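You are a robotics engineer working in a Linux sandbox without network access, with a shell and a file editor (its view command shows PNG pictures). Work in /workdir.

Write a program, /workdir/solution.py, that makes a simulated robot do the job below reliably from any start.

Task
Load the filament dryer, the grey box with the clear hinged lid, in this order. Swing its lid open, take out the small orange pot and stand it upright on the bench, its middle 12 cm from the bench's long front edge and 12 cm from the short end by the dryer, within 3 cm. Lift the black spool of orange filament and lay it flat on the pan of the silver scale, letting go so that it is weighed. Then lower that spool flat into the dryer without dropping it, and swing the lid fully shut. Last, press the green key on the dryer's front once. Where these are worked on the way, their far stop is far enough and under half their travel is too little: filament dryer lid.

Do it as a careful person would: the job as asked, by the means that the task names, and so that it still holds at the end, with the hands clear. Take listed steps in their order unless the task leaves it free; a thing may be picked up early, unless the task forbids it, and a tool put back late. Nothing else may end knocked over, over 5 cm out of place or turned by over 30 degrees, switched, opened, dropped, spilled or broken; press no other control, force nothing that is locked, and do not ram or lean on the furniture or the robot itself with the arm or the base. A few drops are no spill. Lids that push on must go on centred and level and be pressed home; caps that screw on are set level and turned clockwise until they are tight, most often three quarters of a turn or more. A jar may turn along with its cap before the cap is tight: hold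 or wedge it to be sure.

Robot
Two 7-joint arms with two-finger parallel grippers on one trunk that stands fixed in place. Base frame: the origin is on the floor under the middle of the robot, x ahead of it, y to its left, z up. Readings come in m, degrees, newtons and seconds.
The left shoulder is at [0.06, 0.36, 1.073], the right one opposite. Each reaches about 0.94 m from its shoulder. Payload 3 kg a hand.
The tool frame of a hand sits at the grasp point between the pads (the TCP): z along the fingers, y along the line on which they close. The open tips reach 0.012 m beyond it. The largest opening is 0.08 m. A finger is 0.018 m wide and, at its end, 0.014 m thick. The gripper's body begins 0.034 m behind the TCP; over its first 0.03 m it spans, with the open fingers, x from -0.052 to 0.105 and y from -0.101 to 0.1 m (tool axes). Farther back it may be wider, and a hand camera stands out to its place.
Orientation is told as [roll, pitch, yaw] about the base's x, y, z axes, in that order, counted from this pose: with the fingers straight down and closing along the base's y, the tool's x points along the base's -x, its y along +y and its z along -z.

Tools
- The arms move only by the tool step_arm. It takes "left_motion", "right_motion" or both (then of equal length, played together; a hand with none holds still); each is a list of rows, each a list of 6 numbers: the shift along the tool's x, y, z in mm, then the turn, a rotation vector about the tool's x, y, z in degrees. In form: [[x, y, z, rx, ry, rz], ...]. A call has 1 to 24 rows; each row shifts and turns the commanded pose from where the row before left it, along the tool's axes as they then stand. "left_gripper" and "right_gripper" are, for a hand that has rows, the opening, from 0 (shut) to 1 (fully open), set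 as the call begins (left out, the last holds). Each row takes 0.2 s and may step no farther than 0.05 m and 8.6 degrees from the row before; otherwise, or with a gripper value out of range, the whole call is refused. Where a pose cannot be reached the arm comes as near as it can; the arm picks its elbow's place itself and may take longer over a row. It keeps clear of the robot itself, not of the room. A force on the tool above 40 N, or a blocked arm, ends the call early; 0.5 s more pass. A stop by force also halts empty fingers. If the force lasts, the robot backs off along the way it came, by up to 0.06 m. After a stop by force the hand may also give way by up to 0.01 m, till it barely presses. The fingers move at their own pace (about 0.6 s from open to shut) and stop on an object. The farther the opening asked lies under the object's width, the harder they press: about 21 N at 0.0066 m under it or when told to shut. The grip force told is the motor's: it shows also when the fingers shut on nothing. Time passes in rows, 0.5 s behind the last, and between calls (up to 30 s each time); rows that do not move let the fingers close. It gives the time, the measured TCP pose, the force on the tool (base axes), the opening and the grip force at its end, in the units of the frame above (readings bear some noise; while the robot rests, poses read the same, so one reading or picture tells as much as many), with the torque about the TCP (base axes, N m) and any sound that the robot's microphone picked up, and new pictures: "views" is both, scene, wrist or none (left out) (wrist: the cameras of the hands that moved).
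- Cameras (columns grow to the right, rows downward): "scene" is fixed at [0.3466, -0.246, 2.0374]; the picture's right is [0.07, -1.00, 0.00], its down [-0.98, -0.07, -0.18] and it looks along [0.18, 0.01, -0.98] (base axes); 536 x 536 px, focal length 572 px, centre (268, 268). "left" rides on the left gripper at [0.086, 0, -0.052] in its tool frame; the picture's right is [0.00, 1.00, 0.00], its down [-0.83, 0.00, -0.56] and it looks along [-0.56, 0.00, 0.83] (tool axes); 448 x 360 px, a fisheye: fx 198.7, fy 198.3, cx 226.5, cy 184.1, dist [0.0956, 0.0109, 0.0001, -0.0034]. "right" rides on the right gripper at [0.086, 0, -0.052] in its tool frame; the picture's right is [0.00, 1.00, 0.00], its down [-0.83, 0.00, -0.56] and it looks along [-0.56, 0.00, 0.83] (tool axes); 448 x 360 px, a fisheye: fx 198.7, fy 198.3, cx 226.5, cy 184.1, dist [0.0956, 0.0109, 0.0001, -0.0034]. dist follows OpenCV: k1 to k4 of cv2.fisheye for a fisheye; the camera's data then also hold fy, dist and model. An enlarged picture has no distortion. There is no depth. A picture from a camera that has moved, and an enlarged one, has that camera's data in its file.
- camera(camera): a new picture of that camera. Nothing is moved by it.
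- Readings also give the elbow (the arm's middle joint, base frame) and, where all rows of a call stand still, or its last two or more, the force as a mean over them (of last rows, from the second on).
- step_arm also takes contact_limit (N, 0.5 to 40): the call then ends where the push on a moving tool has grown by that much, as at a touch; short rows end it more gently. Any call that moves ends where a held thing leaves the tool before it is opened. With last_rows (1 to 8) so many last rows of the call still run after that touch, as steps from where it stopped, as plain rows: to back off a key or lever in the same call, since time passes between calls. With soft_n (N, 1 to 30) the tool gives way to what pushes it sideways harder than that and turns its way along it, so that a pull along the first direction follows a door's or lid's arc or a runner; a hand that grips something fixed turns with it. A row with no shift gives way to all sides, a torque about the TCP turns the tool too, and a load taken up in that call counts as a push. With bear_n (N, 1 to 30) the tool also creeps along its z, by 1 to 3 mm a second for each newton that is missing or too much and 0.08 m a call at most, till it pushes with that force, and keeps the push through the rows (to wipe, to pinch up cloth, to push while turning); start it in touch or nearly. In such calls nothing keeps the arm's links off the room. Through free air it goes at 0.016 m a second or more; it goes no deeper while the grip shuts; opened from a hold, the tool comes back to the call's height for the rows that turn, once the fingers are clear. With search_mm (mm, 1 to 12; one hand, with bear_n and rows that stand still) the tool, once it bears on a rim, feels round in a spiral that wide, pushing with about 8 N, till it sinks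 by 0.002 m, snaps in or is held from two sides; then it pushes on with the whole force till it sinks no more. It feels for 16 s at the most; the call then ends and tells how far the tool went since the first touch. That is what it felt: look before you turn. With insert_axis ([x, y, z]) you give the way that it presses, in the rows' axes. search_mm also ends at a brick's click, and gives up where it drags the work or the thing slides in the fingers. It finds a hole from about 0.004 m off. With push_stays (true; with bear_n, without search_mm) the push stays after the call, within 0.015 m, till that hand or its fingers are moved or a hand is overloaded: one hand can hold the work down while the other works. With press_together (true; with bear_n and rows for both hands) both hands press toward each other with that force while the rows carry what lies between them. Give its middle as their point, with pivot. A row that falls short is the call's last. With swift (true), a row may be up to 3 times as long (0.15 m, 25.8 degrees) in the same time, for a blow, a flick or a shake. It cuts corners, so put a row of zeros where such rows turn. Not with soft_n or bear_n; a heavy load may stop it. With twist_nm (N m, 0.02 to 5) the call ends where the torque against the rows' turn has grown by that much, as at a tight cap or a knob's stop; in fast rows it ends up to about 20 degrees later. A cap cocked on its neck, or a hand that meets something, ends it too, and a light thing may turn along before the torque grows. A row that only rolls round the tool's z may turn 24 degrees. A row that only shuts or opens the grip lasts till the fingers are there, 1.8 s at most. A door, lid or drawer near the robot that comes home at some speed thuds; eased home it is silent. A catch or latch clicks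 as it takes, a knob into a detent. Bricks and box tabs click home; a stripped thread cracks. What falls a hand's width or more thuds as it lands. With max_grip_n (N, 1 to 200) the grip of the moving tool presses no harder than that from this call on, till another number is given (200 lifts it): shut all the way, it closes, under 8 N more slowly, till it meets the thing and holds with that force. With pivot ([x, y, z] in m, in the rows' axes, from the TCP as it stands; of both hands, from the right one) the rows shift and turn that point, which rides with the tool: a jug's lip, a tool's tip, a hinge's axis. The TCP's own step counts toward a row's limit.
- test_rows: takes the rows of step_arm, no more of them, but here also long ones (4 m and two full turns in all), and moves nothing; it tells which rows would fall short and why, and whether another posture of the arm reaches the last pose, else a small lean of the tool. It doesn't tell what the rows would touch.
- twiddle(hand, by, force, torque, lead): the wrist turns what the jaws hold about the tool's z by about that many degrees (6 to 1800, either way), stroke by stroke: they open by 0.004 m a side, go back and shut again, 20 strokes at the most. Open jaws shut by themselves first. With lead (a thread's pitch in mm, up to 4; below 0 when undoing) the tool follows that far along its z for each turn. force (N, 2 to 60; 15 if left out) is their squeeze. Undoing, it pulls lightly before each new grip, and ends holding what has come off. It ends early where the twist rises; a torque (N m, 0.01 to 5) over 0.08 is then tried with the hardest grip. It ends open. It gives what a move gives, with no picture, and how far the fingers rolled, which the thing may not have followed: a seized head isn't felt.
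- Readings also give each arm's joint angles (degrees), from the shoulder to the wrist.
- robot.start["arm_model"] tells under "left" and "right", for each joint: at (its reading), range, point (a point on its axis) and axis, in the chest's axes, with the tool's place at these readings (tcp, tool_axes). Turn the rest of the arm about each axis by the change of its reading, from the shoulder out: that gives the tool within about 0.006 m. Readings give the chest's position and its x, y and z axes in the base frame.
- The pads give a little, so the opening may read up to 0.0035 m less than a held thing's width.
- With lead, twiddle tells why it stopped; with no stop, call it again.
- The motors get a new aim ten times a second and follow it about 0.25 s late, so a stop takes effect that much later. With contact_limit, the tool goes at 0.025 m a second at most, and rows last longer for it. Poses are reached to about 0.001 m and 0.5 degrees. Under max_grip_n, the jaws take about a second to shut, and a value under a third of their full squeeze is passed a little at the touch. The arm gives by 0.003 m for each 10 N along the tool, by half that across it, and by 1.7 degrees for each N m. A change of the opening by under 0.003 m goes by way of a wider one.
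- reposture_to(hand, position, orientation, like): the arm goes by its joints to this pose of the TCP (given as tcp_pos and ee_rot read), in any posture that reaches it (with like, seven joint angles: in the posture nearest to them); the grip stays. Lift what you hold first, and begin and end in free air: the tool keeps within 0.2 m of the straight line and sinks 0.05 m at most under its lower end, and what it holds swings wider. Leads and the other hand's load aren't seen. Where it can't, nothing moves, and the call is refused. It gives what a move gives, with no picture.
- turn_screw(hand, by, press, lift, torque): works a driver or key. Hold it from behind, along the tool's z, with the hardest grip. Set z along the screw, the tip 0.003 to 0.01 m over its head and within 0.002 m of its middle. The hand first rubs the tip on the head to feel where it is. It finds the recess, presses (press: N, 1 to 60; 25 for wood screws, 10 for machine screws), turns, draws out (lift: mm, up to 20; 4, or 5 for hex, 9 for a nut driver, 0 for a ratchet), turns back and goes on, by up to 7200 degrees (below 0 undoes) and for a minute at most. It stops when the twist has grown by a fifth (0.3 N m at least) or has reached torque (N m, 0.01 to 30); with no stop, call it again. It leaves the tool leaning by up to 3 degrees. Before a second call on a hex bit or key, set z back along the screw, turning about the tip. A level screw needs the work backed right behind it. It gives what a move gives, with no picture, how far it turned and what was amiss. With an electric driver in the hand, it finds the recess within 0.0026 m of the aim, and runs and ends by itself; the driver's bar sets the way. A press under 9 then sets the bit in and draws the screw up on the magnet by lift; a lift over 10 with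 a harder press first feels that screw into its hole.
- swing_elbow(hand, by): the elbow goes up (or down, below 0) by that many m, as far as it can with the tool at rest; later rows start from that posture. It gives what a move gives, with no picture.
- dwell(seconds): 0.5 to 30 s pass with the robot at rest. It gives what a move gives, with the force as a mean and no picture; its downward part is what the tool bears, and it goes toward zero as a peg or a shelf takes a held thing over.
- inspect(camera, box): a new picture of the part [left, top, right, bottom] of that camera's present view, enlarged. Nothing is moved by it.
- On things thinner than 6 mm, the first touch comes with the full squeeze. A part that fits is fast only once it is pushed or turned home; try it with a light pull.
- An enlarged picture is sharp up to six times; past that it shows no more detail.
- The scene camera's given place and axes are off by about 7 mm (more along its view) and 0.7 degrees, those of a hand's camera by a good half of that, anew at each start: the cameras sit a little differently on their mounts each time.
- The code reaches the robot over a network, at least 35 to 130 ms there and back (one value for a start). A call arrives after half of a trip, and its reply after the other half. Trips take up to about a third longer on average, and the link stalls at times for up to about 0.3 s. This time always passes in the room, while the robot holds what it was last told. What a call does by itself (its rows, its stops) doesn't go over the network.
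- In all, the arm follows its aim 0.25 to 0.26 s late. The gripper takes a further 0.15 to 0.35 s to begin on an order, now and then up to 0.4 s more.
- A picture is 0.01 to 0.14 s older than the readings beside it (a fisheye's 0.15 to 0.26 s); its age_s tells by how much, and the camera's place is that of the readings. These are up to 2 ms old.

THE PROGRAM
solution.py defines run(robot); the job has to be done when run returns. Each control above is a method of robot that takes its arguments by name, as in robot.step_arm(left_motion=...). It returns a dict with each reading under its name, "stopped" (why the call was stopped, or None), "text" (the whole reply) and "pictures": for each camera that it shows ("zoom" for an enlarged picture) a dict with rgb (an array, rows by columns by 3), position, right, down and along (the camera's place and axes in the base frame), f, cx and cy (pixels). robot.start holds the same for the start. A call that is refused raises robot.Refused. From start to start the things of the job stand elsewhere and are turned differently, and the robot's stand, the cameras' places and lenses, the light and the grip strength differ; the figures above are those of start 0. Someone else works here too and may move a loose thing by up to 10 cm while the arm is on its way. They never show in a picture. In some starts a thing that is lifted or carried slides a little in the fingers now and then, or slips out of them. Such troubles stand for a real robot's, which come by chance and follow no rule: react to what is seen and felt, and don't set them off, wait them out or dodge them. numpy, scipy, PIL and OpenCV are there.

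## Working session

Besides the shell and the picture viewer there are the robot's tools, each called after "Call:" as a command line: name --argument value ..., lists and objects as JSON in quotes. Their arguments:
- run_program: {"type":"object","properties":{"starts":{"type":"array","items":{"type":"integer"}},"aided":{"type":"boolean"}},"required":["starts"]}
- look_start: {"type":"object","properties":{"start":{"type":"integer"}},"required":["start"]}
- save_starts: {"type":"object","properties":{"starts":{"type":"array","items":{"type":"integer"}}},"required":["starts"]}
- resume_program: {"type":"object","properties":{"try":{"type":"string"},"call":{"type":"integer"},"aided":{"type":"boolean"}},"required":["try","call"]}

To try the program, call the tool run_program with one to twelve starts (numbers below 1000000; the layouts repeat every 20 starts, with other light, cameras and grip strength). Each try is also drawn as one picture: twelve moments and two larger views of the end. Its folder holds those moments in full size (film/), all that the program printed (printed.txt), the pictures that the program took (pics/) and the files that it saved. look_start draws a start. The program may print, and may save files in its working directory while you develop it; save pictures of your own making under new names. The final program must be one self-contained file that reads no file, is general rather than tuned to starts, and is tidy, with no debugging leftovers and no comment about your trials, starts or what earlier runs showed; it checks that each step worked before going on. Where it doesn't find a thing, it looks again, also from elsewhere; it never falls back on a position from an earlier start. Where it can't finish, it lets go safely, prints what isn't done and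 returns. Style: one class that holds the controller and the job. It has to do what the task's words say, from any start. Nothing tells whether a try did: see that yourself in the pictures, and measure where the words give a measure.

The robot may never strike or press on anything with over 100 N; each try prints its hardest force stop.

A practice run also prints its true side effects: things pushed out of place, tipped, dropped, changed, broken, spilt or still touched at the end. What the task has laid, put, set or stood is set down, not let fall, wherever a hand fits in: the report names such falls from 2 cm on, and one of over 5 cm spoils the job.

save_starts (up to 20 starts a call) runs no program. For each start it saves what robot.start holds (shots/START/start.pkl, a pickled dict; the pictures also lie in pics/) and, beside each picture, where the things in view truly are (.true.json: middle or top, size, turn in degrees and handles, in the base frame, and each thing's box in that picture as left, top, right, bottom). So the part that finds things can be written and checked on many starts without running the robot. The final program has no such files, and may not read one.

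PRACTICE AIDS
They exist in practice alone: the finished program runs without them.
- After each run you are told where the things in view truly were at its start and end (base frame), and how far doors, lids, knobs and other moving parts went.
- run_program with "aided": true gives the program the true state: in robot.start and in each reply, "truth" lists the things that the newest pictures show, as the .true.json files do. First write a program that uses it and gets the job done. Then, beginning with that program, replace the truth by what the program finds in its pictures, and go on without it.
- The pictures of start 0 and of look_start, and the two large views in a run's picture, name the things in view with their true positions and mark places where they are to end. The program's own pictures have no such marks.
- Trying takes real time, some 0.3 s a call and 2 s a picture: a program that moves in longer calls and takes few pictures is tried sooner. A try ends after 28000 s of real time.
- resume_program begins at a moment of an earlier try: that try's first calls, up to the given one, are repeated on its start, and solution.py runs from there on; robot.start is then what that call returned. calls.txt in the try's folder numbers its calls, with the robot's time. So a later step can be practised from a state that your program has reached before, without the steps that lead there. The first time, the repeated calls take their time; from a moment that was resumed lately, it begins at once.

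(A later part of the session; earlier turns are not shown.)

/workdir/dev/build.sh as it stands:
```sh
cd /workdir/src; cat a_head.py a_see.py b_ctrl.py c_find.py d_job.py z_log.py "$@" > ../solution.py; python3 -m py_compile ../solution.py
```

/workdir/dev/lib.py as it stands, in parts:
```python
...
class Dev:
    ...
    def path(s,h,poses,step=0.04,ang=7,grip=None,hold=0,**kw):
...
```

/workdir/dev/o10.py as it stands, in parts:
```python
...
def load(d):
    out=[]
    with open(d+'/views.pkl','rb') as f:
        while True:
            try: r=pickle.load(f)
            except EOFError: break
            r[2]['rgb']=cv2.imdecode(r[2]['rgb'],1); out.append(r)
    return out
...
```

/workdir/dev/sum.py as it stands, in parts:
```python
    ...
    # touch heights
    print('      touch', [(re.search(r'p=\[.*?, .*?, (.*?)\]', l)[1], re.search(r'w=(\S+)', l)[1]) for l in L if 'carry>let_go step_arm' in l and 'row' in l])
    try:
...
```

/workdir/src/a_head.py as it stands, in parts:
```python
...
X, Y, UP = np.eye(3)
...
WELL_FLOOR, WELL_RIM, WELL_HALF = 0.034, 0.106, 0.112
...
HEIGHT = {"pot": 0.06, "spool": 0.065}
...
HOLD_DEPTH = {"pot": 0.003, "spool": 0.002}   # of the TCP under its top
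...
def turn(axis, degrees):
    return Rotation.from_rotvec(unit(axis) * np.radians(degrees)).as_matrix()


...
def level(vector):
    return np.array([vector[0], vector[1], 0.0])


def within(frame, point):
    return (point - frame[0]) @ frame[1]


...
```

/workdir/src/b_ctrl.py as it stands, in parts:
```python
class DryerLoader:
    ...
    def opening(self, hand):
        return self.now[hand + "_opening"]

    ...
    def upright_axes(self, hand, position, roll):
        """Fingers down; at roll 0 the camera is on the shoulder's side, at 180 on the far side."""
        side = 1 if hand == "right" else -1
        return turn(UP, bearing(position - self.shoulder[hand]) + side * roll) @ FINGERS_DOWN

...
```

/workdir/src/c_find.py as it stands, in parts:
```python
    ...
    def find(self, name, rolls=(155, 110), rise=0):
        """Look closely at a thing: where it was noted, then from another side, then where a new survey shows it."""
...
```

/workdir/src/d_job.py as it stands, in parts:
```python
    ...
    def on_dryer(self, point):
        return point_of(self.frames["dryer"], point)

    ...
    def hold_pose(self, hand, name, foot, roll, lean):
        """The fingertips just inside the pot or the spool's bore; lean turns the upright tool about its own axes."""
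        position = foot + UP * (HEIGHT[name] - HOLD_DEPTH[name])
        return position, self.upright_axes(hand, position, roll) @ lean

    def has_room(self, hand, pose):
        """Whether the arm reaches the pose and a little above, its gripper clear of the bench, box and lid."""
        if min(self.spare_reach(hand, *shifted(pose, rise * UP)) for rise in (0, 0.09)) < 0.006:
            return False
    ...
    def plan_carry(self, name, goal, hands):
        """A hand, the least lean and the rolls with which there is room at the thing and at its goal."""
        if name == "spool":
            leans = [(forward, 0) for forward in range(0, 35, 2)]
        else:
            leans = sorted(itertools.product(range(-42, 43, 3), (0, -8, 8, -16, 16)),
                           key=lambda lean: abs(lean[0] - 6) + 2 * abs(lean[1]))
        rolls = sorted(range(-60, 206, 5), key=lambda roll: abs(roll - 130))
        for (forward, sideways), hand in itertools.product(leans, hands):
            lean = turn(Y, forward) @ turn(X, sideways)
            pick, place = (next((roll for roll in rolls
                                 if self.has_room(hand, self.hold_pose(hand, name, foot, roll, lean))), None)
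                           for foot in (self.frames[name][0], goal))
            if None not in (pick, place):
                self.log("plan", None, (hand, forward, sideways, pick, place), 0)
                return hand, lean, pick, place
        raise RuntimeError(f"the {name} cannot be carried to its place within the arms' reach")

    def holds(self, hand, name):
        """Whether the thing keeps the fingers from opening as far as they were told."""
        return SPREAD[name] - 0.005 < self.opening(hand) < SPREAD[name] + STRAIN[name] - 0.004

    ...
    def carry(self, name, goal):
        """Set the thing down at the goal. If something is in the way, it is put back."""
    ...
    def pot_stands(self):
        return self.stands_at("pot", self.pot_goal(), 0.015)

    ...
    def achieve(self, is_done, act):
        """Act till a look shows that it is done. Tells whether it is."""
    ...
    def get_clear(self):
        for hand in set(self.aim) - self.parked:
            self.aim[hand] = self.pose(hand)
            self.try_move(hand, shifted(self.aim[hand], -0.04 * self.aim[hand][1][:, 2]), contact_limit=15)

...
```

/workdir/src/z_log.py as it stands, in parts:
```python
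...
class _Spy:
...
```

```bash
cd /workdir; for r in 047_start9 047_start29 047_start4 047_start3 047_start1; do echo $r; grep -E 'plan|pick_up>set_fingers|pot\?|let_go step_arm.*row' runs/$r/log.txt | sed 's/ T=\[[^]]*\]//; s/ step_arm / /; s/ q=\[[^]]*\]//' | cut -c1-150; done
cat > dev/o15.py <<'EOF'
import sys,pickle,glob; sys.path.insert(0,'/workdir')
import numpy as np, solution as S
class R: pass
r=R(); r.start=pickle.load(open(sorted(glob.glob('shots/*/start.pkl'))[0],'rb'))
for c in [(0.905,-0.438),(0.87,-0.474),(0.905,-0.509)]:
    s=S.DryerLoader(r); s.bench_z=0.76; s.lid_angle=84.5; s.log=lambda *a:None
    s.frames['dryer']=np.array([*c,0.76]),S.turn(S.UP,45); s.frames['scale']=np.array([5,5,0.]),np.eye(3)
    goal=np.array([c[0]-0.495,c[1]+0.41,0.76])
    print(c,s.shoulder['right'])
    for y in np.arange(-0.06,0.076,0.015):
        row=''
        for x in np.arange(-0.075,0.076,0.015):
            s.frames['pot']=s.on_dryer([x,y,S.WELL_FLOOR]),np.eye(3)
            if np.hypot(x,y-0.04)>0.101: row+='        '; continue
            try:
                h,lean,p,q=s.plan_carry('pot',goal,['right']); row+='%3d/%3d '%(np.degrees(np.arccos(lean[2,2])),p)
            except RuntimeError: row+='   --   '
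        print('%6.3f'%y,row)
EOF
timeout 550 python3 dev/o15.py
```

```text
047_start9
    # plan ('right', 9, 0, 150, 130) true None share 0.00
    # pot? [0.8783, -0.4786, 0.7939] yaw 0.00 err [1.3, 2.4, -0.1] tilt 0 share 0.28
56 stand_pot>carry>pick_up>set_fingers r t=141.6 p=[0.8757, -0.4812, 0.8511] F=[-0.3, 0.3, -0.2] w=0.0341/0.1 
64 stand_pot>carry>let_go r t=158.1 p=[0.4115, -0.0992, 0.8173] F=[0.0, -0.2, 0.0] w=0.0341/0.1 ["stopped in row 8 (right hand): the force on the tool
    # plan ('right', 18, 0, 130, 120) true None share 0.00
    # pot? [0.4122, -0.1009, 0.7599] yaw 0.00 err [-0.8, 0.1, -0.1] tilt 0 share 0.00
76 carry>pick_up>set_fingers r t=181.4 p=[0.412, -0.1003, 0.8178] F=[0.0, 0.1, 2.1] w=0.0339/0.1 
82 carry>let_go r t=196.5 p=[0.8028, -0.5093, 0.8522] F=[0.5, 0.2, 0.3] w=0.0343/0.0 ["stopped in row 8 (right hand): the force on the tool changed by
    # plan ('right', 18, 0, 120, 130) true None share 0.00
    # pot? [0.8028, -0.5102, 0.7939] yaw 0.00 err [-0.2, -0.2, -0.1] tilt 0 share 0.00
99 stand_pot>carry>pick_up>set_fingers r t=227.2 p=[0.8015, -0.5095, 0.8522] F=[-0.8, 0.3, -0.8] w=0.0342/0.0 
106 stand_pot>carry>let_go r t=242.3 p=[0.4093, -0.1001, 0.8185] F=[-0.2, 0.1, 0.5] w=0.034/0.0 ["stopped in row 7 (right hand): the force on the tool
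    # plan ('right', 30, 8, 130, 160) true None share 0.00
    # pot? [0.4147, -0.1046, 0.7599] yaw 0.00 err [1.7, -2.6, -0.1] tilt 0 share 0.28
118 carry>pick_up>set_fingers r t=271.4 p=[0.4123, -0.1012, 0.8194] F=[-0.8, -1.2, 7.2] w=0.0276/0.0 
119 carry>pick_up>set_fingers r t=273.4 p=[0.413, -0.1019, 0.8169] F=[0.5, 0.1, 0.1] w=0.0001/19.8 
047_start29
    # plan ('right', 18, 0, 130, 165) true None share 0.00
    # pot? [0.8779, -0.48, 0.7944] yaw 0.00 err [0.9, 1.0, 0.4] tilt 0 share 0.20
41 carry>pick_up>set_fingers r t=121.1 p=[0.8746, -0.4805, 0.852] F=[-0.1, -0.7, 2.8] w=0.0345/0.0 
49 carry>let_go r t=139.3 p=[0.9046, -0.4083, 0.852] F=[-0.1, 0.1, 0.1] w=0.0349/0.0 ["stopped in row 8 (right hand): the force on the tool changed by
    # plan ('right', 18, 0, 165, 130) true None share 0.00
    # pot? [0.8956, -0.4671, 0.7944] yaw 0.00 err [-1.4, -0.1, 0.4] tilt 0 share 5.89
    # plan ('right', 15, 0, 155, 130) true None share 0.00
    # pot? [0.8965, -0.4668, 0.7944] yaw 0.00 err [-0.5, 0.2, 0.4] tilt 0 share 0.00
69 stand_pot>carry>pick_up>set_fingers r t=175.9 p=[0.8958, -0.4664, 0.8518] F=[0.7, 0.0, -0.7] w=0.0356/0.0 
76 stand_pot>carry>let_go r t=191.2 p=[0.4116, -0.099, 0.818] F=[0.4, 0.1, 0.7] w=0.0356/0.1 ["stopped in row 8 (right hand): the force on the tool ch
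    # plan ('right', 42, -16, 130, 195) true None share 0.00
    # pot? [0.4106, -0.0974, 0.7604] yaw 0.00 err [-2.4, 1.6, 0.4] tilt 0 share 0.28
87 carry>pick_up>set_fingers r t=214.1 p=[0.4131, -0.0997, 0.8193] F=[1.0, -0.2, 6.4] w=0.0191/0.1 
88 carry>pick_up>set_fingers r t=215.7 p=[0.413, -0.1002, 0.8172] F=[-0.8, 0.5, 0.4] w=0.0/32.1 
047_start4
    # plan ('right', -15, 0, 100, -15) true None share 0.00
    # pot? [0.8012, -0.4819, 0.7944] yaw 0.00 err [-1.8, 0.1, 0.4] tilt 0 share 5.52
    # plan ('right', 42, -16, 105, 195) true None share 0.00
    # pot? [0.8059, -0.4794, 0.7944] yaw 0.00 err [2.9, 2.6, 0.4] tilt 0 share 0.45
53 carry>pick_up>set_fingers r t=140.6 p=[0.804, -0.4807, 0.8589] F=[0.3, 0.2, 12.2] w=0.0318/0.1 
60 carry>let_go r t=161.8 p=[0.8845, -0.5445, 0.8604] F=[0.3, -0.6, 0.6] w=0.0354/0.1 ["stopped in row 5 (right hand): the force on the tool changed b
    # plan ('right', -18, 0, -15, 130) true None share 0.00
    # pot? [0.892, -0.5533, 0.7944] yaw 0.00 err [2.0, -1.3, 0.4] tilt 0 share 0.28
77 stand_pot>carry>pick_up>set_fingers r t=195.5 p=[0.8897, -0.5517, 0.8519] F=[0.5, 0.5, 3.2] w=0.0355/0.0 
86 stand_pot>carry>let_go r t=217.5 p=[0.3761, -0.0631, 0.8185] F=[0.7, -0.2, -0.5] w=0.0361/0.2 ["stopped in row 8 (right hand): the force on the too
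    # plan ('right', 6, 0, 130, 130) true None share 0.00
    # pot? [0.375, -0.063, 0.7604] yaw 0.00 err [0.0, 0.0, 0.4] tilt 0 share 0.00
99 carry>pick_up>set_fingers r t=252.0 p=[0.3743, -0.0643, 0.8164] F=[-0.3, 0.0, -0.8] w=0.0354/0.1 
106 carry>let_go r t=267.8 p=[0.816, -0.419, 0.8507] F=[-0.5, 0.6, -0.7] w=0.0354/0.0 ["stopped in row 9 (right hand): the force on the tool changed b
    # plan ('right', 6, 0, 130, 130) true None share 0.00
    # pot? [0.8162, -0.4191, 0.7944] yaw 0.00 err [0.2, -0.1, 0.4] tilt 0 share 0.00
122 stand_pot>carry>pick_up>set_fingers r t=298.2 p=[0.8175, -0.4195, 0.8511] F=[0.3, -0.5, 0.1] w=0.0355/0.1 
128 stand_pot>carry>let_go r t=312.4 p=[0.3758, -0.0628, 0.817] F=[1.3, -0.3, -0.4] w=0.0355/0.0 ["stopped in row 9 (right hand): the force on the too
    # plan ('right', -18, 0, 130, -55) true None share 0.00
    # pot? [0.3742, -0.0635, 0.7604] yaw 0.00 err [0.2, 0.5, 0.4] tilt 0 share 0.00
139 carry>pick_up>set_fingers r t=334.8 p=[0.3742, -0.0634, 0.8179] F=[0.5, 0.2, -0.9] w=0.0357/0.1 
146 carry>let_go r t=358.6 p=[0.8432, -0.5464, 0.8521] F=[-0.4, -0.1, 0.4] w=0.0356/0.1 ["stopped in row 9 (right hand): the force on the tool changed
    # plan ('right', 24, 0, 100, 130) true None share 0.00
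    # pot? [0.8444, -0.5412, 0.7944] yaw 0.00 err [1.4, 0.8, 0.4] tilt 0 share 0.20
164 stand_pot>carry>pick_up>set_fingers r t=397.4 p=[0.8425, -0.542, 0.8537] F=[-0.8, -0.3, 3.5] w=0.0354/0.0 
170 stand_pot>carry>let_go r t=412.3 p=[0.3763, -0.0627, 0.8198] F=[-0.4, -0.2, 0.5] w=0.0362/0.1 ["stopped in row 8 (right hand): the force on the to
047_start3
    # plan ('right', 6, 0, 165, 130) true None share 0.00
    # pot? [0.8768, -0.4093, 0.7944] yaw 0.00 err [-0.2, 0.7, 0.4] tilt 0 share 0.00
53 stand_pot>carry>pick_up>set_fingers r t=138.8 p=[0.8766, -0.4095, 0.852] F=[0.8, 0.1, -0.1] w=0.035/0.0 
61 stand_pot>carry>let_go r t=155.1 p=[0.4104, -0.0274, 0.8181] F=[0.8, 0.4, -0.2] w=0.0347/0.1 ["stopped in row 8 (right hand): the force on the tool
    # plan ('right', 6, 0, 130, 130) true None share 0.00
    # pot? [0.4092, -0.0278, 0.7604] yaw 0.00 err [-1.8, 0.2, 0.4] tilt 0 share 0.20
70 carry>pick_up>set_fingers r t=174.1 p=[0.4107, -0.0271, 0.8167] F=[-0.4, -0.2, 0.1] w=0.0345/0.1 
76 carry>let_go r t=189.3 p=[0.8515, -0.3854, 0.8506] F=[0.5, -0.4, -0.8] w=0.0346/0.1 ["stopped in row 9 (right hand): the force on the tool changed 
    # plan ('right', 6, 0, 130, 130) true None share 0.00
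    # pot? [0.9178, -0.397, 0.7944] yaw 0.00 err [65.8, -11.0, 0.4] tilt 0 share 6.71
    # plan ('right', 6, 0, 130, 130) true None share 0.00
95 stand_pot>carry>pick_up>set_fingers r t=226.1 p=[0.8523, -0.3857, 0.8509] F=[-0.8, 0.2, -0.4] w=0.0348/0.1 
102 stand_pot>carry>let_go r t=241.1 p=[0.4107, -0.0263, 0.8171] F=[-1.3, -0.1, 0.3] w=0.0348/0.2 ["stopped in row 9 (right hand): the force on the to
    # plan ('right', -24, 0, 130, -60) true None share 0.00
    # pot? [0.4082, -0.0265, 0.7604] yaw 0.00 err [-1.8, -0.5, 0.4] tilt 0 share 0.20
111 carry>pick_up>set_fingers r t=260.4 p=[0.4112, -0.0254, 0.8193] F=[0.8, 0.3, 5.4] w=0.0348/0.0 
118 carry>let_go r t=282.7 p=[0.8808, -0.5128, 0.8538] F=[0.0, -0.2, 0.1] w=0.0355/0.1 ["stopped in row 8 (right hand): the force on the tool changed 
    # plan ('right', -24, 0, -60, 130) true None share 0.00
    # pot? [0.8813, -0.5163, 0.7944] yaw 0.00 err [-0.7, -2.3, 0.4] tilt 0 share 0.40
136 stand_pot>carry>pick_up>set_fingers r t=323.5 p=[0.8806, -0.5116, 0.853] F=[0.8, 0.0, 4.1] w=0.0354/0.0 
143 stand_pot>carry>let_go r t=345.0 p=[0.4108, -0.0271, 0.8192] F=[-0.2, 0.2, -0.5] w=0.0357/0.1 ["stopped in row 8 (right hand): the force on the to
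047_start1
    # plan ('right', 6, 0, 160, 90) true None share 0.00
    # pot? [0.876, -0.4096, 0.7941] yaw 0.00 err [-1.0, 0.4, 0.1] tilt 0 share 0.00
46 carry>pick_up>set_fingers r t=124.6 p=[0.8764, -0.4095, 0.8499] F=[-0.8, 0.0, -0.2] w=0.0337/0.1 
54 carry>let_go r t=144.6 p=[0.8401, -0.4749, 0.8499] F=[-0.2, -0.2, 0.5] w=0.0338/0.1 ["stopped in row 9 (right hand): the force on the tool changed 
    # plan ('right', 6, 0, 90, 130) true None share 0.00
    # pot? [0.8413, -0.4726, 0.7941] yaw 0.00 err [1.3, 2.4, 0.1] tilt 0 share 0.28
72 stand_pot>carry>pick_up>set_fingers r t=176.8 p=[0.8394, -0.4742, 0.8519] F=[0.7, -1.2, 0.3] w=0.0337/0.1 
78 stand_pot>carry>let_go r t=191.2 p=[0.4098, -0.0264, 0.8181] F=[-0.9, -0.6, 0.5] w=0.0337/0.1 ["stopped in row 9 (right hand): the force on the too
(0.905, -0.438) [ 0.06   -0.3601  1.0732]
-0.060                                          44/190                                         
-0.045                  20/-25  23/-15  27/ -5  42/140  42/155  42/170    --                   
-0.030          14/195  23/190  23/190  23/190  23/190  29/180  32/170  39/175    --           
-0.015   6/205   8/195  12/185  15/180  17/175  20/170  23/160  27/170  32/175  39/185    --   
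 0.000   6/205   6/190   8/140   8/175  12/170  15/170  17/175  23/160  27/165  32/185  39/190 
 0.015   6/ 85   6/100   6/130   6/165   8/160  12/160  15/160  17/170  23/155  27/165  30/160 
 0.030   6/ 85   6/100   6/130   6/130   6/150   8/155  12/155  15/160  17/165  20/175  27/165 
 0.045   6/ 85   6/100   6/130   6/130   6/130   6/145   8/150  12/155  15/155  17/165  20/175 
 0.060  17/110   6/100   6/130   6/130   6/130   6/130   6/140   8/145  12/150  15/170  17/165 
 0.075   9/130  17/125   6/130   6/130   6/130   6/130   6/130   6/140   8/145  17/150  14/140 
(0.87, -0.474) [ 0.06   -0.3601  1.0732]
-0.060                                          23/-10                                         
-0.045                   8/ -5  12/-10  15/  0  17/  0  20/  0  23/  0  27/  0                 
-0.030          23/100   6/ 10   8/ 10  20/195  23/190  23/190  23/190  23/190  27/185         
-0.015   6/ 90   6/100   6/195   6/190   8/190  12/185  12/185  15/180  17/175  23/155  27/170 
 0.000   6/ 90   6/105   6/120   6/120   6/145   6/165   8/160  12/160  15/160  17/165  20/170 
 0.015   6/ 90   6/105   6/130   6/130   6/130   6/130   6/150   8/150  12/150  15/175  17/170 
 0.030   6/ 90   6/105   6/130   6/130   6/130   6/130   6/130   6/140   8/145  12/180  15/190 
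 0.045   6/ 90   6/100   6/130   6/130   6/130   6/130   6/130   6/130   6/135   8/180  12/190 
 0.060  17/115   6/100   6/130   6/130   6/130   6/130   6/130   6/130   6/130   6/180  17/165 
 0.075  17/ 25  15/  0   6/130   6/130   6/130   6/130   6/130   6/130   6/130  17/150   9/-60 
(0.905, -0.509) [ 0.06   -0.3601  1.0732]
-0.060                                            --                                           
-0.045                  27/-25  27/-10  33/195  42/155  42/175    --      --                   
-0.030          16/200  23/195  23/195  27/190  29/185  32/170  39/170    --      --           
-0.015  20/120  15/200  15/185  17/180  20/175  23/165  27/170  32/170  36/180  42/195    --   
 0.000  17/120   8/195  12/150  15/150  15/175  17/175  20/180  27/160  29/180  36/185  42/200 
 0.015  17/120   6/195   8/140   8/165  12/160  15/160  17/160  20/165  23/170  28/155  33/160 
 0.030   6/ 90   6/105   6/130   6/150   8/150  12/150  15/150  17/155  20/160  23/165  27/170 
 0.045   6/ 90   6/105   6/130   6/130   6/135   8/140  12/145  12/175  15/170  20/155  23/170 
 0.060  17/115   6/105   6/130   6/130   6/130   6/130   6/170   8/165  12/165  15/175  17/170 
 0.075   9/130  17/130   6/130   6/130   6/130   6/130   6/130   6/155   8/155  17/155  14/145 
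```

```bash
cd /workdir; for r in runs/036*; do grep -E 'plan|pick_up>set_fingers|let_go step_arm.*row|# spool \[' $r/log.txt | sed 's/ T=\[[^]]*\]//; s/ step_arm / /; s/ q=\[[^]]*\].*//; s/ true None share 0.00//; s/ t=[0-9.]*//; s/.*>pick_up>set_fingers/ grip/; s/.*>let_go/ down/; s/# spool \[[^]]*\] yaw 0.00//' | tr -d '\n' | sed 's/# plan/\n/g' | grep -v '^ *$' | tail -2 | tr -s ' ' | cut -c1-260; done
```

```text
 ('left', 22, 0, 130, 160) grip l p=[0.7559, 0.3379, 0.8234] F=[-2.1, 0.7, 0.9] w=0.028/0.0 down l p=[0.8238, -0.0427, 0.8416] F=[0.5, -0.1, -1.6] w=0.0284/0.1 err [-0.1, 0.2, -2.1] tilt 0 share 0.90 err [0.0, 0.8, -2.2] tilt 0 share 0.91 
 ('right', 16, 0, 130, 160) grip r p=[0.8249, -0.0462, 0.8405] F=[-1.3, -2.4, -0.1] w=0.0287/0.0 err [-0.4, -0.2, -2.2] tilt 0 share 0.89
 ('right', 8, 0, 130, 170) grip r p=[0.6195, 0.1807, 0.823] F=[-1.4, -0.6, -0.2] w=0.0269/0.1 down r p=[0.8231, -0.0447, 0.8412] F=[1.5, -0.3, -0.9] w=0.0265/0.1 err [-0.1, 0.7, -2.0] tilt 0 share 0.89 err [-0.4, 0.9, -1.8] tilt 0 share 0.89 
 ('right', 16, 0, 130, 160) grip r p=[0.8239, -0.045, 0.8417] F=[1.2, -2.4, 0.2] w=0.0268/0.0 down r p=[0.9049, -0.4384, 0.8578] F=[0.4, 0.3, -1.4] w=0.0271/0.0 err [0.2, 0.5, -1.7] tilt 0 share 0.85
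 ('right', 10, 0, 130, 145) grip r p=[0.6316, 0.2217, 0.8231] F=[0.6, 1.3, -0.2] w=0.0259/0.1 down r p=[0.8239, -0.0438, 0.8415] F=[0.5, 0.1, -0.7] w=0.0265/0.0 err [0.0, 0.6, -1.5] tilt 0 share 0.87 err [0.2, 0.4, -1.5] tilt 0 share 0.88 
 ('right', 16, 0, 130, 160) grip r p=[0.8262, -0.0419, 0.8415] F=[0.1, -2.6, 0.2] w=0.0266/0.1 down r p=[0.9036, -0.4379, 0.8578] F=[1.9, 0.2, -3.5] w=0.0271/0.1 err [0.4, 0.4, -1.2] tilt 0 share 0.86
 ('right', 0, 0, 130, 130) grip r p=[0.6006, 0.1568, 0.8211] F=[0.1, 0.6, 0.2] w=0.025/0.0 down r p=[0.7892, -0.0784, 0.839] F=[-0.6, 0.2, -1.2] w=0.0251/0.0 err [0.1, 0.6, -2.1] tilt 0 share 0.87 err [-0.1, 0.7, -1.9] tilt 0 share 0.87 
 ('right', 6, 0, 130, 170) grip r p=[0.7897, -0.0775, 0.8399] F=[0.5, -0.1, -0.8] w=0.0253/0.0 down r p=[0.87, -0.4742, 0.8562] F=[0.4, -0.8, -1.6] w=0.0254/0.0 err [0.7, 0.4, -1.4] tilt 0 share 0.85
 ('right', 8, 0, 130, 175) grip r p=[0.5825, 0.1569, 0.8247] F=[-1.8, 0.2, -0.3] w=0.0264/0.1 down r p=[0.824, -0.0431, 0.8428] F=[1.0, 0.9, -1.4] w=0.0265/0.0 err [0.8, 0.3, -1.9] tilt 0 share 0.87 err [0.5, 0.3, -1.7] tilt 0 share 0.88 
 ('right', 16, 0, 130, 160) grip r p=[0.8253, -0.0433, 0.8407] F=[3.1, -0.8, 1.8] w=0.0267/0.1 down r p=[0.9042, -0.4394, 0.8569] F=[2.9, -0.4, -2.2] w=0.0272/0.1 err [0.4, 0.2, -1.0] tilt 0 share 0.85
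 ('right', 8, 0, 130, 180) grip r p=[0.5302, 0.1106, 0.8235] F=[0.2, 0.7, -0.7] w=0.0266/0.0 down r p=[0.8242, -0.043, 0.8418] F=[0.3, 0.4, -1.2] w=0.0269/0.0 err [0.6, 0.8, -1.1] tilt 0 share 0.87 err [0.4, 0.7, -1.2] tilt 0 share 0.87 
 ('right', 16, 0, 130, 160) grip r p=[0.824, -0.0435, 0.8423] F=[3.3, -1.6, 1.0] w=0.0272/0.1 down r p=[0.9051, -0.4377, 0.8585] F=[1.2, -0.3, -1.3] w=0.027/0.0 err [0.1, 0.1, -0.4] tilt 0 share 0.81
 ('right', 8, 0, 130, 170) grip r p=[0.6344, 0.2191, 0.8223] F=[1.1, 1.2, 1.4] w=0.0261/0.1 down r p=[0.8246, -0.0429, 0.8404] F=[-2.1, -1.5, -2.3] w=0.0267/0.1 err [0.6, 0.4, -1.9] tilt 0 share 0.91 err [0.2, 0.6, -2.0] tilt 0 share 0.91 
 ('right', 16, 0, 130, 160) grip r p=[0.826, -0.0424, 0.8415] F=[1.2, 0.8, 0.9] w=0.0276/0.0 down r p=[0.9031, -0.4377, 0.8578] F=[-1.5, -2.3, -0.3] w=0.0281/0.1 err [0.9, 0.4, -1.4] tilt 0 share 0.87
 ('right', 12, 0, 155, 135) grip r p=[0.6818, 0.1979, 0.8246] F=[1.5, 1.4, 0.8] w=0.0281/0.0 down r p=[0.8223, -0.0435, 0.8428] F=[-0.2, 0.7, -1.3] w=0.0285/0.1 err [0.6, 0.7, -1.4] tilt 0 share 0.87 err [0.8, 0.4, -1.7] tilt 0 share 0.89 
 ('right', 16, 0, 130, 160) grip r p=[0.8216, -0.043, 0.842] F=[1.3, -2.0, 0.1] w=0.0274/0.0 down r p=[0.9056, -0.4384, 0.858] F=[1.0, -1.0, -0.9] w=0.0279/0.3 err [-0.2, 1.0, -1.1] tilt 0 share 0.85
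 ('right', 0, 0, 130, 130) grip r p=[0.5631, 0.1719, 0.8224] F=[-0.2, 0.8, -0.1] w=0.0279/0.0 down r p=[0.7894, -0.0791, 0.8404] F=[-0.9, -0.5, -0.4] w=0.0278/0.1 err [-0.7, -0.7, -2.1] tilt 0 share 0.88 err [-0.6, -0.3, -2.1] tilt 0 share 0.87 
 ('right', 6, 0, 130, 170) grip r p=[0.7888, -0.0841, 0.8409] F=[0.9, -0.1, 1.1] w=0.0272/0.2 down r p=[0.8685, -0.4745, 0.8569] F=[-0.3, 0.0, -1.0] w=0.0273/0.0 err [-0.7, -0.5, -1.5] tilt 0 share 0.86
 ('left', 22, 0, 130, 160) grip l p=[0.7121, 0.2831, 0.8236] F=[1.2, -2.8, -0.2] w=0.0255/0.0 down l p=[0.8227, -0.0443, 0.8419] F=[0.7, -0.9, -0.2] w=0.0259/0.1 err [-0.2, -0.1, -2.0] tilt 0 share 0.89 err [-0.0, -0.2, -1.9] tilt 0 share 0.89 
 ('right', 16, 0, 130, 160) grip r p=[0.8224, -0.044, 0.8408] F=[-1.3, -1.1, -0.4] w=0.0258/0.0 down r p=[0.905, -0.4371, 0.8571] F=[0.7, 0.6, -2.3] w=0.0254/0.1 err [-0.3, -0.2, -1.4] tilt 0 share 0.86
```

```bash
cd /workdir; python3 - <<'EOF'
p='src/d_job.py'; s=open(p).read()
s=s.replace('''        position = foot + UP * (HEIGHT[name] - HOLD_DEPTH[name])
        return position, self.upright_axes(hand, position, roll) @ lean
''','''        position = foot + UP * (HEIGHT[name] - HOLD_DEPTH[name])
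        axes = self.upright_axes(hand, position, roll) @ lean
        if name == "pot":  # leaning fingers stay in its middle, their wider part above its rim
            position += UP * max(0, abs(axes[2, :2]) @ [0.009, 0.02] - 0.002) - 0.004 * level(axes[:, 2])
        return position, axes
''')
s=s.replace("range(-42, 43, 3), (0, -8, 8, -16, 16))","range(-48, 49, 3), (0, -8, 8))")
s=s.replace("SPREAD[name] - 0.005 < self.opening(hand)","SPREAD[name] - 0.008 < self.opening(hand)")
open(p,'w').write(s)
EOF
bash dev/build.sh; time timeout 550 python3 dev/o15.py
```

```text
(0.905, -0.438) [ 0.06   -0.3601  1.0732]
-0.060                                          48/145                                         
-0.045                  20/-30  20/-15  23/ -5  39/145  39/185  39/185  48/175                 
-0.030          14/195  23/190  23/190  20/190  23/190  27/185  32/165  36/180  45/180         
-0.015   6/205   8/195  12/185  15/180  15/180  20/165  23/160  27/165  29/175  36/185  45/190 
 0.000   6/205   6/190   8/135   8/170  12/165  15/165  17/170  20/180  27/160  29/170  36/155 
 0.015   6/ 85   6/100   6/130   6/160   8/160  12/160  15/160  17/165  20/170  27/160  29/170 
 0.030   6/ 85   6/100   6/130   6/130   6/150   8/150  12/155  15/155  17/160  20/170  27/165 
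 0.045   6/ 85   6/100   6/130   6/130   6/130   6/145   8/150  12/150  15/155  17/160  20/170 
 0.060  17/110   6/100   6/130   6/130   6/130   6/130   6/140   8/145  12/150  15/170  17/165 
 0.075   9/130  17/125   6/130   6/130   6/130   6/130   6/130   6/140   8/145  17/150  14/135 
(0.87, -0.474) [ 0.06   -0.3601  1.0732]
-0.060                                          20/-10                                         
-0.045                   8/ -5  12/-10  15/  0  17/  0  20/  0  23/  0  27/  0                 
-0.030          23/100   6/ 10   8/ 10  20/195  20/195  23/190  23/190  23/190  27/185         
-0.015   6/ 90   6/100   6/195   6/190   8/190   8/185  12/185  15/180  17/175  20/170  27/170 
 0.000   6/ 90   6/105   6/125   6/120   6/140   6/165   8/155  12/155  15/155  17/160  20/170 
 0.015   6/ 90   6/105   6/130   6/130   6/130   6/130   6/145   8/150  12/150  15/175  17/170 
 0.030   6/ 90   6/105   6/130   6/130   6/130   6/130   6/130   6/140   8/145  12/175  15/190 
 0.045   6/ 90   6/105   6/130   6/130   6/130   6/130   6/130   6/130   6/130   8/180  12/190 
 0.060  15/ 20   6/100   6/130   6/130   6/130   6/130   6/130   6/130   6/130   6/180  17/165 
 0.075  17/ 25  12/  0   6/130   6/130   6/130   6/130   6/130   6/130   6/130  17/150   9/-60 
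(0.905, -0.509) [ 0.06   -0.3601  1.0732]
-0.060                                          48/165                                         
-0.045                  27/-25  27/-10  33/195  39/190  39/190  48/170    --                   
-0.030          16/200  23/195  23/195  27/190  29/180  32/165  36/175  42/180    --           
-0.015  20/120  12/200  15/185  17/180  20/155  23/160  27/165  29/170  36/180  42/185    --   
 0.000  17/120   8/200  12/145  15/145  15/170  17/165  20/170  23/175  29/160  32/185  39/160 
 0.015  17/120   6/195   8/135   8/165  12/160  15/155  17/160  20/160  23/165  27/175  30/160 
 0.030   6/ 90   6/105   6/130   6/150   8/150  12/150  15/150  17/150  20/155  23/160  27/170 
 0.045   6/ 90   6/105   6/130   6/130   6/135   8/140  12/140  12/170  15/165  17/170  23/170 
 0.060  17/115   6/105   6/130   6/130   6/130   6/130   6/165   8/160  12/160  15/175  17/170 
 0.075   9/130  17/130   6/130   6/130   6/130   6/130   6/130   6/150   8/155  17/155  14/140 
real	0m10.084s
user	0m9.557s
sys	0m0.126s
```

```bash
cd /workdir; cat > dev/e50.py <<'EOF'


def run(robot):
    s=DryerLoader(_Spy(robot))
    k=int(abs(robot.start['right_tcp_pos'][0])*1e4+abs(robot.start['left_tcp_pos'][1])*1e4)
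    assert s.achieve(s.knows_the_bench,s.look_round) and s.achieve(s.lid_is_open,s.open_lid)
    P=[(0.055,-0.03),(0,-0.045),(0.04,-0.03),(0.07,0),(-0.015,-0.047),(0.03,-0.015),(0.0,-0.055)]
    s.pot_stands()
    for i in range(4):
        p=P[(k+2*i)%len(P)]; goal=s.on_dryer([*p,WELL_FLOOR])
        try:
            s.carry('pot',goal)
            s.frames['pot']=s.on_dryer(WELL_FLOOR*UP),np.eye(3)
        except Exception as e: print('put',p,repr(e)); s.get_clear(); continue
        s.find('pot'); print(p,'is at',within(s.frames['dryer'],s.frames['pot'][0]).round(3))
        print('out',s.achieve(s.pot_stands,s.stand_pot))
EOF
bash dev/build.sh ../dev/e50.py
```

```text
(no output)
```

Call:
run_program --starts '[1,9,2,3,5]' --aided true

```text
start 1: the program ran to its end; ended at 443 s after 187 calls; force stops 0; side effects: none; picture: runs/048_start1/film.png
truly, at the start (base frame, m): filament dryer lid middle [0.901, -0.434, 0.879], turned to -0.0 degrees (shut 0.0, open 100.0); printed desiccant pot middle [0.877, -0.41, 0.824], turned -135.0 degrees; bench front strip top [1.004, 0.552, 0.76], turned -135.0 degrees; part-used orange filament spool middle [0.62, 0.18, 0.792], turned -155.0 degrees; kitchen scale pan top [0.819, -0.041, 0.778], turned -135.0 degrees; filament dryer well top [0.905, -0.438, 0.794], turned -135.0 degrees; filament dryer key middle [0.752, -0.387, 0.823], slid to -0.0 (shut 0.0, open 0.003)
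truly, at the end (base frame, m): filament dryer lid middle [0.996, -0.53, 1.0], turned to 84.9 degrees (shut 0.0, open 100.0); printed desiccant pot middle [0.785, -0.271, 0.805], turned -23.0 degrees; bench front strip top [1.004, 0.552, 0.76], turned -135.0 degrees; part-used orange filament spool middle [0.62, 0.18, 0.792], turned -155.0 degrees; kitchen scale pan top [0.819, -0.041, 0.778], turned -135.0 degrees; filament dryer well top [0.905, -0.438, 0.794], turned -135.0 degrees; filament dryer key middle [0.752, -0.387, 0.823], slid to -0.0 (shut 0.0, open 0.003); marker pen middle [0.737, -0.287, 0.769], turned 149.0 degrees; marker pen cap middle [0.703, -0.33, 0.769], turned 100.0 degrees; printed bracket middle [0.845, -0.223, 0.78], turned -84.0 degrees; cleaning cloth middle [0.587, -0.212, 0.763], its own corners [[0.58, -0.104, 0.761], [0.575, -0.109, 0.763], [0.579, -0.111, 0.764], [0.583, -0.111, 0.766]], 27% lying open; printed bracket middle [0.909, -0.173, 0.78], turned -101.0 degrees; filament dryer middle [0.891, -0.424, 0.812], turned -135.0 degrees; printed knob middle [0.658, -0.064, 0.772], turned -33.0 degrees; kitchen scale middle [0.806, -0.028, 0.769], turned -135.0 degrees; printed gear middle [0.962, -0.113, 0.768], turned -118.0 degrees
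truly, parts that move: filament dryer lid turns from 0 (shut) to 100 (open) degrees: -0 at the start, -0 to 84.9 on the way, 84.9 at the end; filament dryer key slides from 0 (shut) to 3 (open) mm: -0 at the start, -0 to -0 on the way, -0 at the end; kitchen scale tare button slides from 0 (shut) to 2 (open) mm: -0 at the start, -0 to -0 on the way, -0 at the end
(-0.015, -0.047) is at [-0.014 -0.047  0.034]
out True
(0.0, -0.055) is at [ 0.    -0.053  0.034]
out True
(0, -0.045) is at [ 0.001 -0.044  0.034]
out True
put (0.07, 0) RuntimeError('the right hand was stopped (out of reach)')

start 9: the program ran to its end; ended at 489 s after 213 calls; force stops 0; side effects: none; picture: runs/048_start9/film.png
truly, at the start (base frame, m): filament dryer lid middle [0.901, -0.505, 0.879], turned to -0.0 degrees (shut 0.0, open 100.0); printed desiccant pot middle [0.877, -0.481, 0.824], turned -135.0 degrees; bench front strip top [1.004, 0.481, 0.76], turned -135.0 degrees; part-used orange filament spool middle [0.705, 0.214, 0.792], turned -162.0 degrees; kitchen scale pan top [0.819, -0.112, 0.778], turned -135.0 degrees; filament dryer well top [0.905, -0.509, 0.794], turned -135.0 degrees; filament dryer key middle [0.752, -0.457, 0.823], slid to -0.0 (shut 0.0, open 0.003)
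truly, at the end (base frame, m): filament dryer lid middle [0.995, -0.599, 1.0], turned to 83.9 degrees (shut 0.0, open 100.0); printed desiccant pot middle [0.412, -0.1, 0.79], turned -159.0 degrees; bench front strip top [1.004, 0.481, 0.76], turned -135.0 degrees; part-used orange filament spool middle [0.705, 0.214, 0.792], turned -162.0 degrees; kitchen scale pan top [0.819, -0.112, 0.778], turned -135.0 degrees; filament dryer well top [0.905, -0.509, 0.794], turned -135.0 degrees; filament dryer key middle [0.752, -0.457, 0.823], slid to -0.0 (shut 0.0, open 0.003); printed knob middle [0.658, -0.134, 0.772], turned -33.0 degrees; cleaning cloth middle [0.587, -0.283, 0.763], its own corners [[0.58, -0.175, 0.761], [0.575, -0.179, 0.763], [0.579, -0.181, 0.764], [0.583, -0.182, 0.766]], 27% lying open; kitchen scale tare button middle [0.706, -0.077, 0.779], slid to -0.0 (shut 0.0, open 0.002)
truly, parts that move: filament dryer lid turns from 0 (shut) to 100 (open) degrees: -0 at the start, -0 to 84 on the way, 83.9 at the end; filament dryer key slides from 0 (shut) to 3 (open) mm: -0 at the start, -0 to -0 on the way, -0 at the end; kitchen scale tare button slides from 0 (shut) to 2 (open) mm: -0 at the start, -0 to -0 on the way, -0 at the end
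(0.0, -0.055) is at [-0.001 -0.052  0.034]
out True
(0, -0.045) is at [ 0.001 -0.048  0.034]
out True
(0.07, 0) is at [ 0.069 -0.001  0.034]
out True
(0.03, -0.015) is at [ 0.03  -0.014  0.034]
out True

start 2: the program ran to its end; ended at 497 s after 217 calls; force stops 0; side effects: none; picture: runs/048_start2/film.png
truly, at the start (base frame, m): filament dryer lid middle [0.901, -0.434, 0.879], turned to -0.0 degrees (shut 0.0, open 100.0); printed desiccant pot middle [0.877, -0.41, 0.824], turned -135.0 degrees; bench front strip top [1.004, 0.552, 0.76], turned -135.0 degrees; part-used orange filament spool middle [0.633, 0.22, 0.792], turned 21.0 degrees; kitchen scale pan top [0.819, -0.041, 0.778], turned -135.0 degrees; filament dryer well top [0.905, -0.438, 0.794], turned -135.0 degrees; filament dryer key middle [0.752, -0.387, 0.823], slid to -0.0 (shut 0.0, open 0.003)
truly, at the end (base frame, m): filament dryer lid middle [0.995, -0.528, 1.0], turned to 84.2 degrees (shut 0.0, open 100.0); printed desiccant pot middle [0.411, -0.027, 0.79], turned -173.0 degrees; bench front strip top [1.004, 0.552, 0.76], turned -135.0 degrees; part-used orange filament spool middle [0.633, 0.22, 0.792], turned 21.0 degrees; kitchen scale pan top [0.819, -0.041, 0.778], turned -135.0 degrees; filament dryer well top [0.905, -0.438, 0.794], turned -135.0 degrees; filament dryer key middle [0.752, -0.387, 0.823], slid to -0.0 (shut 0.0, open 0.003); printed knob middle [0.658, -0.064, 0.772], turned -33.0 degrees; cleaning cloth middle [0.587, -0.212, 0.763], its own corners [[0.58, -0.104, 0.761], [0.575, -0.109, 0.763], [0.579, -0.111, 0.764], [0.583, -0.111, 0.766]], 27% lying open; kitchen scale tare button middle [0.706, -0.006, 0.779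], slid to -0.0 (shut 0.0, open 0.002)
truly, parts that move: filament dryer lid turns from 0 (shut) to 100 (open) degrees: -0 at the start, -0 to 84.2 on the way, 84.2 at the end; filament dryer key slides from 0 (shut) to 3 (open) mm: -0 at the start, -0 to -0 on the way, -0 at the end; kitchen scale tare button slides from 0 (shut) to 2 (open) mm: -0 at the start, -0 to -0 on the way, -0 at the end
(0.055, -0.03) is at [ 0.062 -0.028  0.034]
out True
(0.04, -0.03) is at [ 0.039 -0.027  0.034]
out True
(-0.015, -0.047) is at [-0.014 -0.047  0.034]
out True
(0.0, -0.055) is at [-0.    -0.054  0.034]
out True

start 3: the program ran to its end; ended at 467 s after 198 calls; force stops 0; side effects: none; picture: runs/048_start3/film.png
truly, at the start (base frame, m): filament dryer lid middle [0.901, -0.434, 0.879], turned to -0.0 degrees (shut 0.0, open 100.0); printed desiccant pot middle [0.877, -0.41, 0.824], turned -135.0 degrees; bench front strip top [1.004, 0.552, 0.76], turned -135.0 degrees; part-used orange filament spool middle [0.667, 0.3, 0.792], turned -45.0 degrees; kitchen scale pan top [0.819, -0.041, 0.778], turned -135.0 degrees; filament dryer well top [0.905, -0.438, 0.794], turned -135.0 degrees
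truly, at the end (base frame, m): filament dryer lid middle [0.996, -0.529, 1.0], turned to 84.5 degrees (shut 0.0, open 100.0); printed desiccant pot middle [0.411, -0.027, 0.79], turned -149.0 degrees; bench front strip top [1.004, 0.552, 0.76], turned -135.0 degrees; part-used orange filament spool middle [0.667, 0.3, 0.792], turned -45.0 degrees; kitchen scale pan top [0.819, -0.041, 0.778], turned -135.0 degrees; filament dryer well top [0.905, -0.438, 0.794], turned -135.0 degrees; printed knob middle [0.658, -0.064, 0.772], turned -33.0 degrees; cleaning cloth middle [0.587, -0.212, 0.763], its own corners [[0.58, -0.104, 0.761], [0.575, -0.109, 0.763], [0.579, -0.111, 0.764], [0.583, -0.111, 0.766]], 27% lying open; kitchen scale tare button middle [0.706, -0.006, 0.779], slid to -0.0 (shut 0.0, open 0.002)
truly, parts that move: filament dryer lid turns from 0 (shut) to 100 (open) degrees: -0 at the start, -0 to 84.5 on the way, 84.5 at the end; filament dryer key slides from 0 (shut) to 3 (open) mm: -0 at the start, -0 to -0 on the way, -0 at the end; kitchen scale tare button slides from 0 (shut) to 2 (open) mm: -0 at the start, -0 to -0 on the way, -0 at the end
(0, -0.045) is at [ 0.    -0.046  0.034]
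out True
(0.07, 0) is at [0.07  0.002 0.034]
out True
(0.03, -0.015) is at [ 0.029 -0.015  0.034]
out True
(0.055, -0.03) is at [ 0.055 -0.029  0.034]
out True

start 5: the program ran to its end; ended at 463 s after 204 calls; force stops 0; side effects: none; picture: runs/048_start5/film.png
truly, at the start (base frame, m): filament dryer lid middle [0.901, -0.434, 0.879], turned to -0.0 degrees (shut 0.0, open 100.0); printed desiccant pot middle [0.877, -0.41, 0.824], turned -135.0 degrees; bench front strip top [1.004, 0.552, 0.76], turned -135.0 degrees; part-used orange filament spool middle [0.708, 0.274, 0.792], turned -173.0 degrees; kitchen scale pan top [0.819, -0.041, 0.778], turned -135.0 degrees; filament dryer well top [0.905, -0.438, 0.794], turned -135.0 degrees; filament dryer key middle [0.752, -0.387, 0.823], slid to -0.0 (shut 0.0, open 0.003)
truly, at the end (base frame, m): filament dryer lid middle [0.996, -0.529, 1.0], turned to 84.4 degrees (shut 0.0, open 100.0); printed desiccant pot middle [0.412, -0.027, 0.79], turned -178.0 degrees; bench front strip top [1.004, 0.552, 0.76], turned -135.0 degrees; part-used orange filament spool middle [0.708, 0.274, 0.792], turned -173.0 degrees; kitchen scale pan top [0.819, -0.041, 0.778], turned -135.0 degrees; filament dryer well top [0.905, -0.438, 0.794], turned -135.0 degrees; filament dryer key middle [0.752, -0.387, 0.823], slid to -0.0 (shut 0.0, open 0.003); printed knob middle [0.658, -0.064, 0.772], turned -33.0 degrees; cleaning cloth middle [0.587, -0.212, 0.763], its own corners [[0.58, -0.104, 0.761], [0.575, -0.109, 0.763], [0.579, -0.111, 0.764], [0.583, -0.111, 0.766]], 27% lying open; kitchen scale tare button middle [0.706, -0.006, 0.779], slid to -0.0 (shut 0.0, open 0.002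)
truly, parts that move: filament dryer lid turns from 0 (shut) to 100 (open) degrees: -0 at the start, -0 to 84.4 on the way, 84.4 at the end; filament dryer key slides from 0 (shut) to 3 (open) mm: -0 at the start, -0 to -0 on the way, -0 at the end; kitchen scale tare button slides from 0 (shut) to 2 (open) mm: -0 at the start, -0 to -0 on the way, -0 at the end
(0.07, 0) is at [ 0.069 -0.002  0.034]
out True
(0.03, -0.015) is at [ 0.029 -0.016  0.034]
out True
(0.055, -0.03) is at [ 0.055 -0.029  0.034]
out True
(0.04, -0.03) is at [ 0.041 -0.031  0.034]
out True
```

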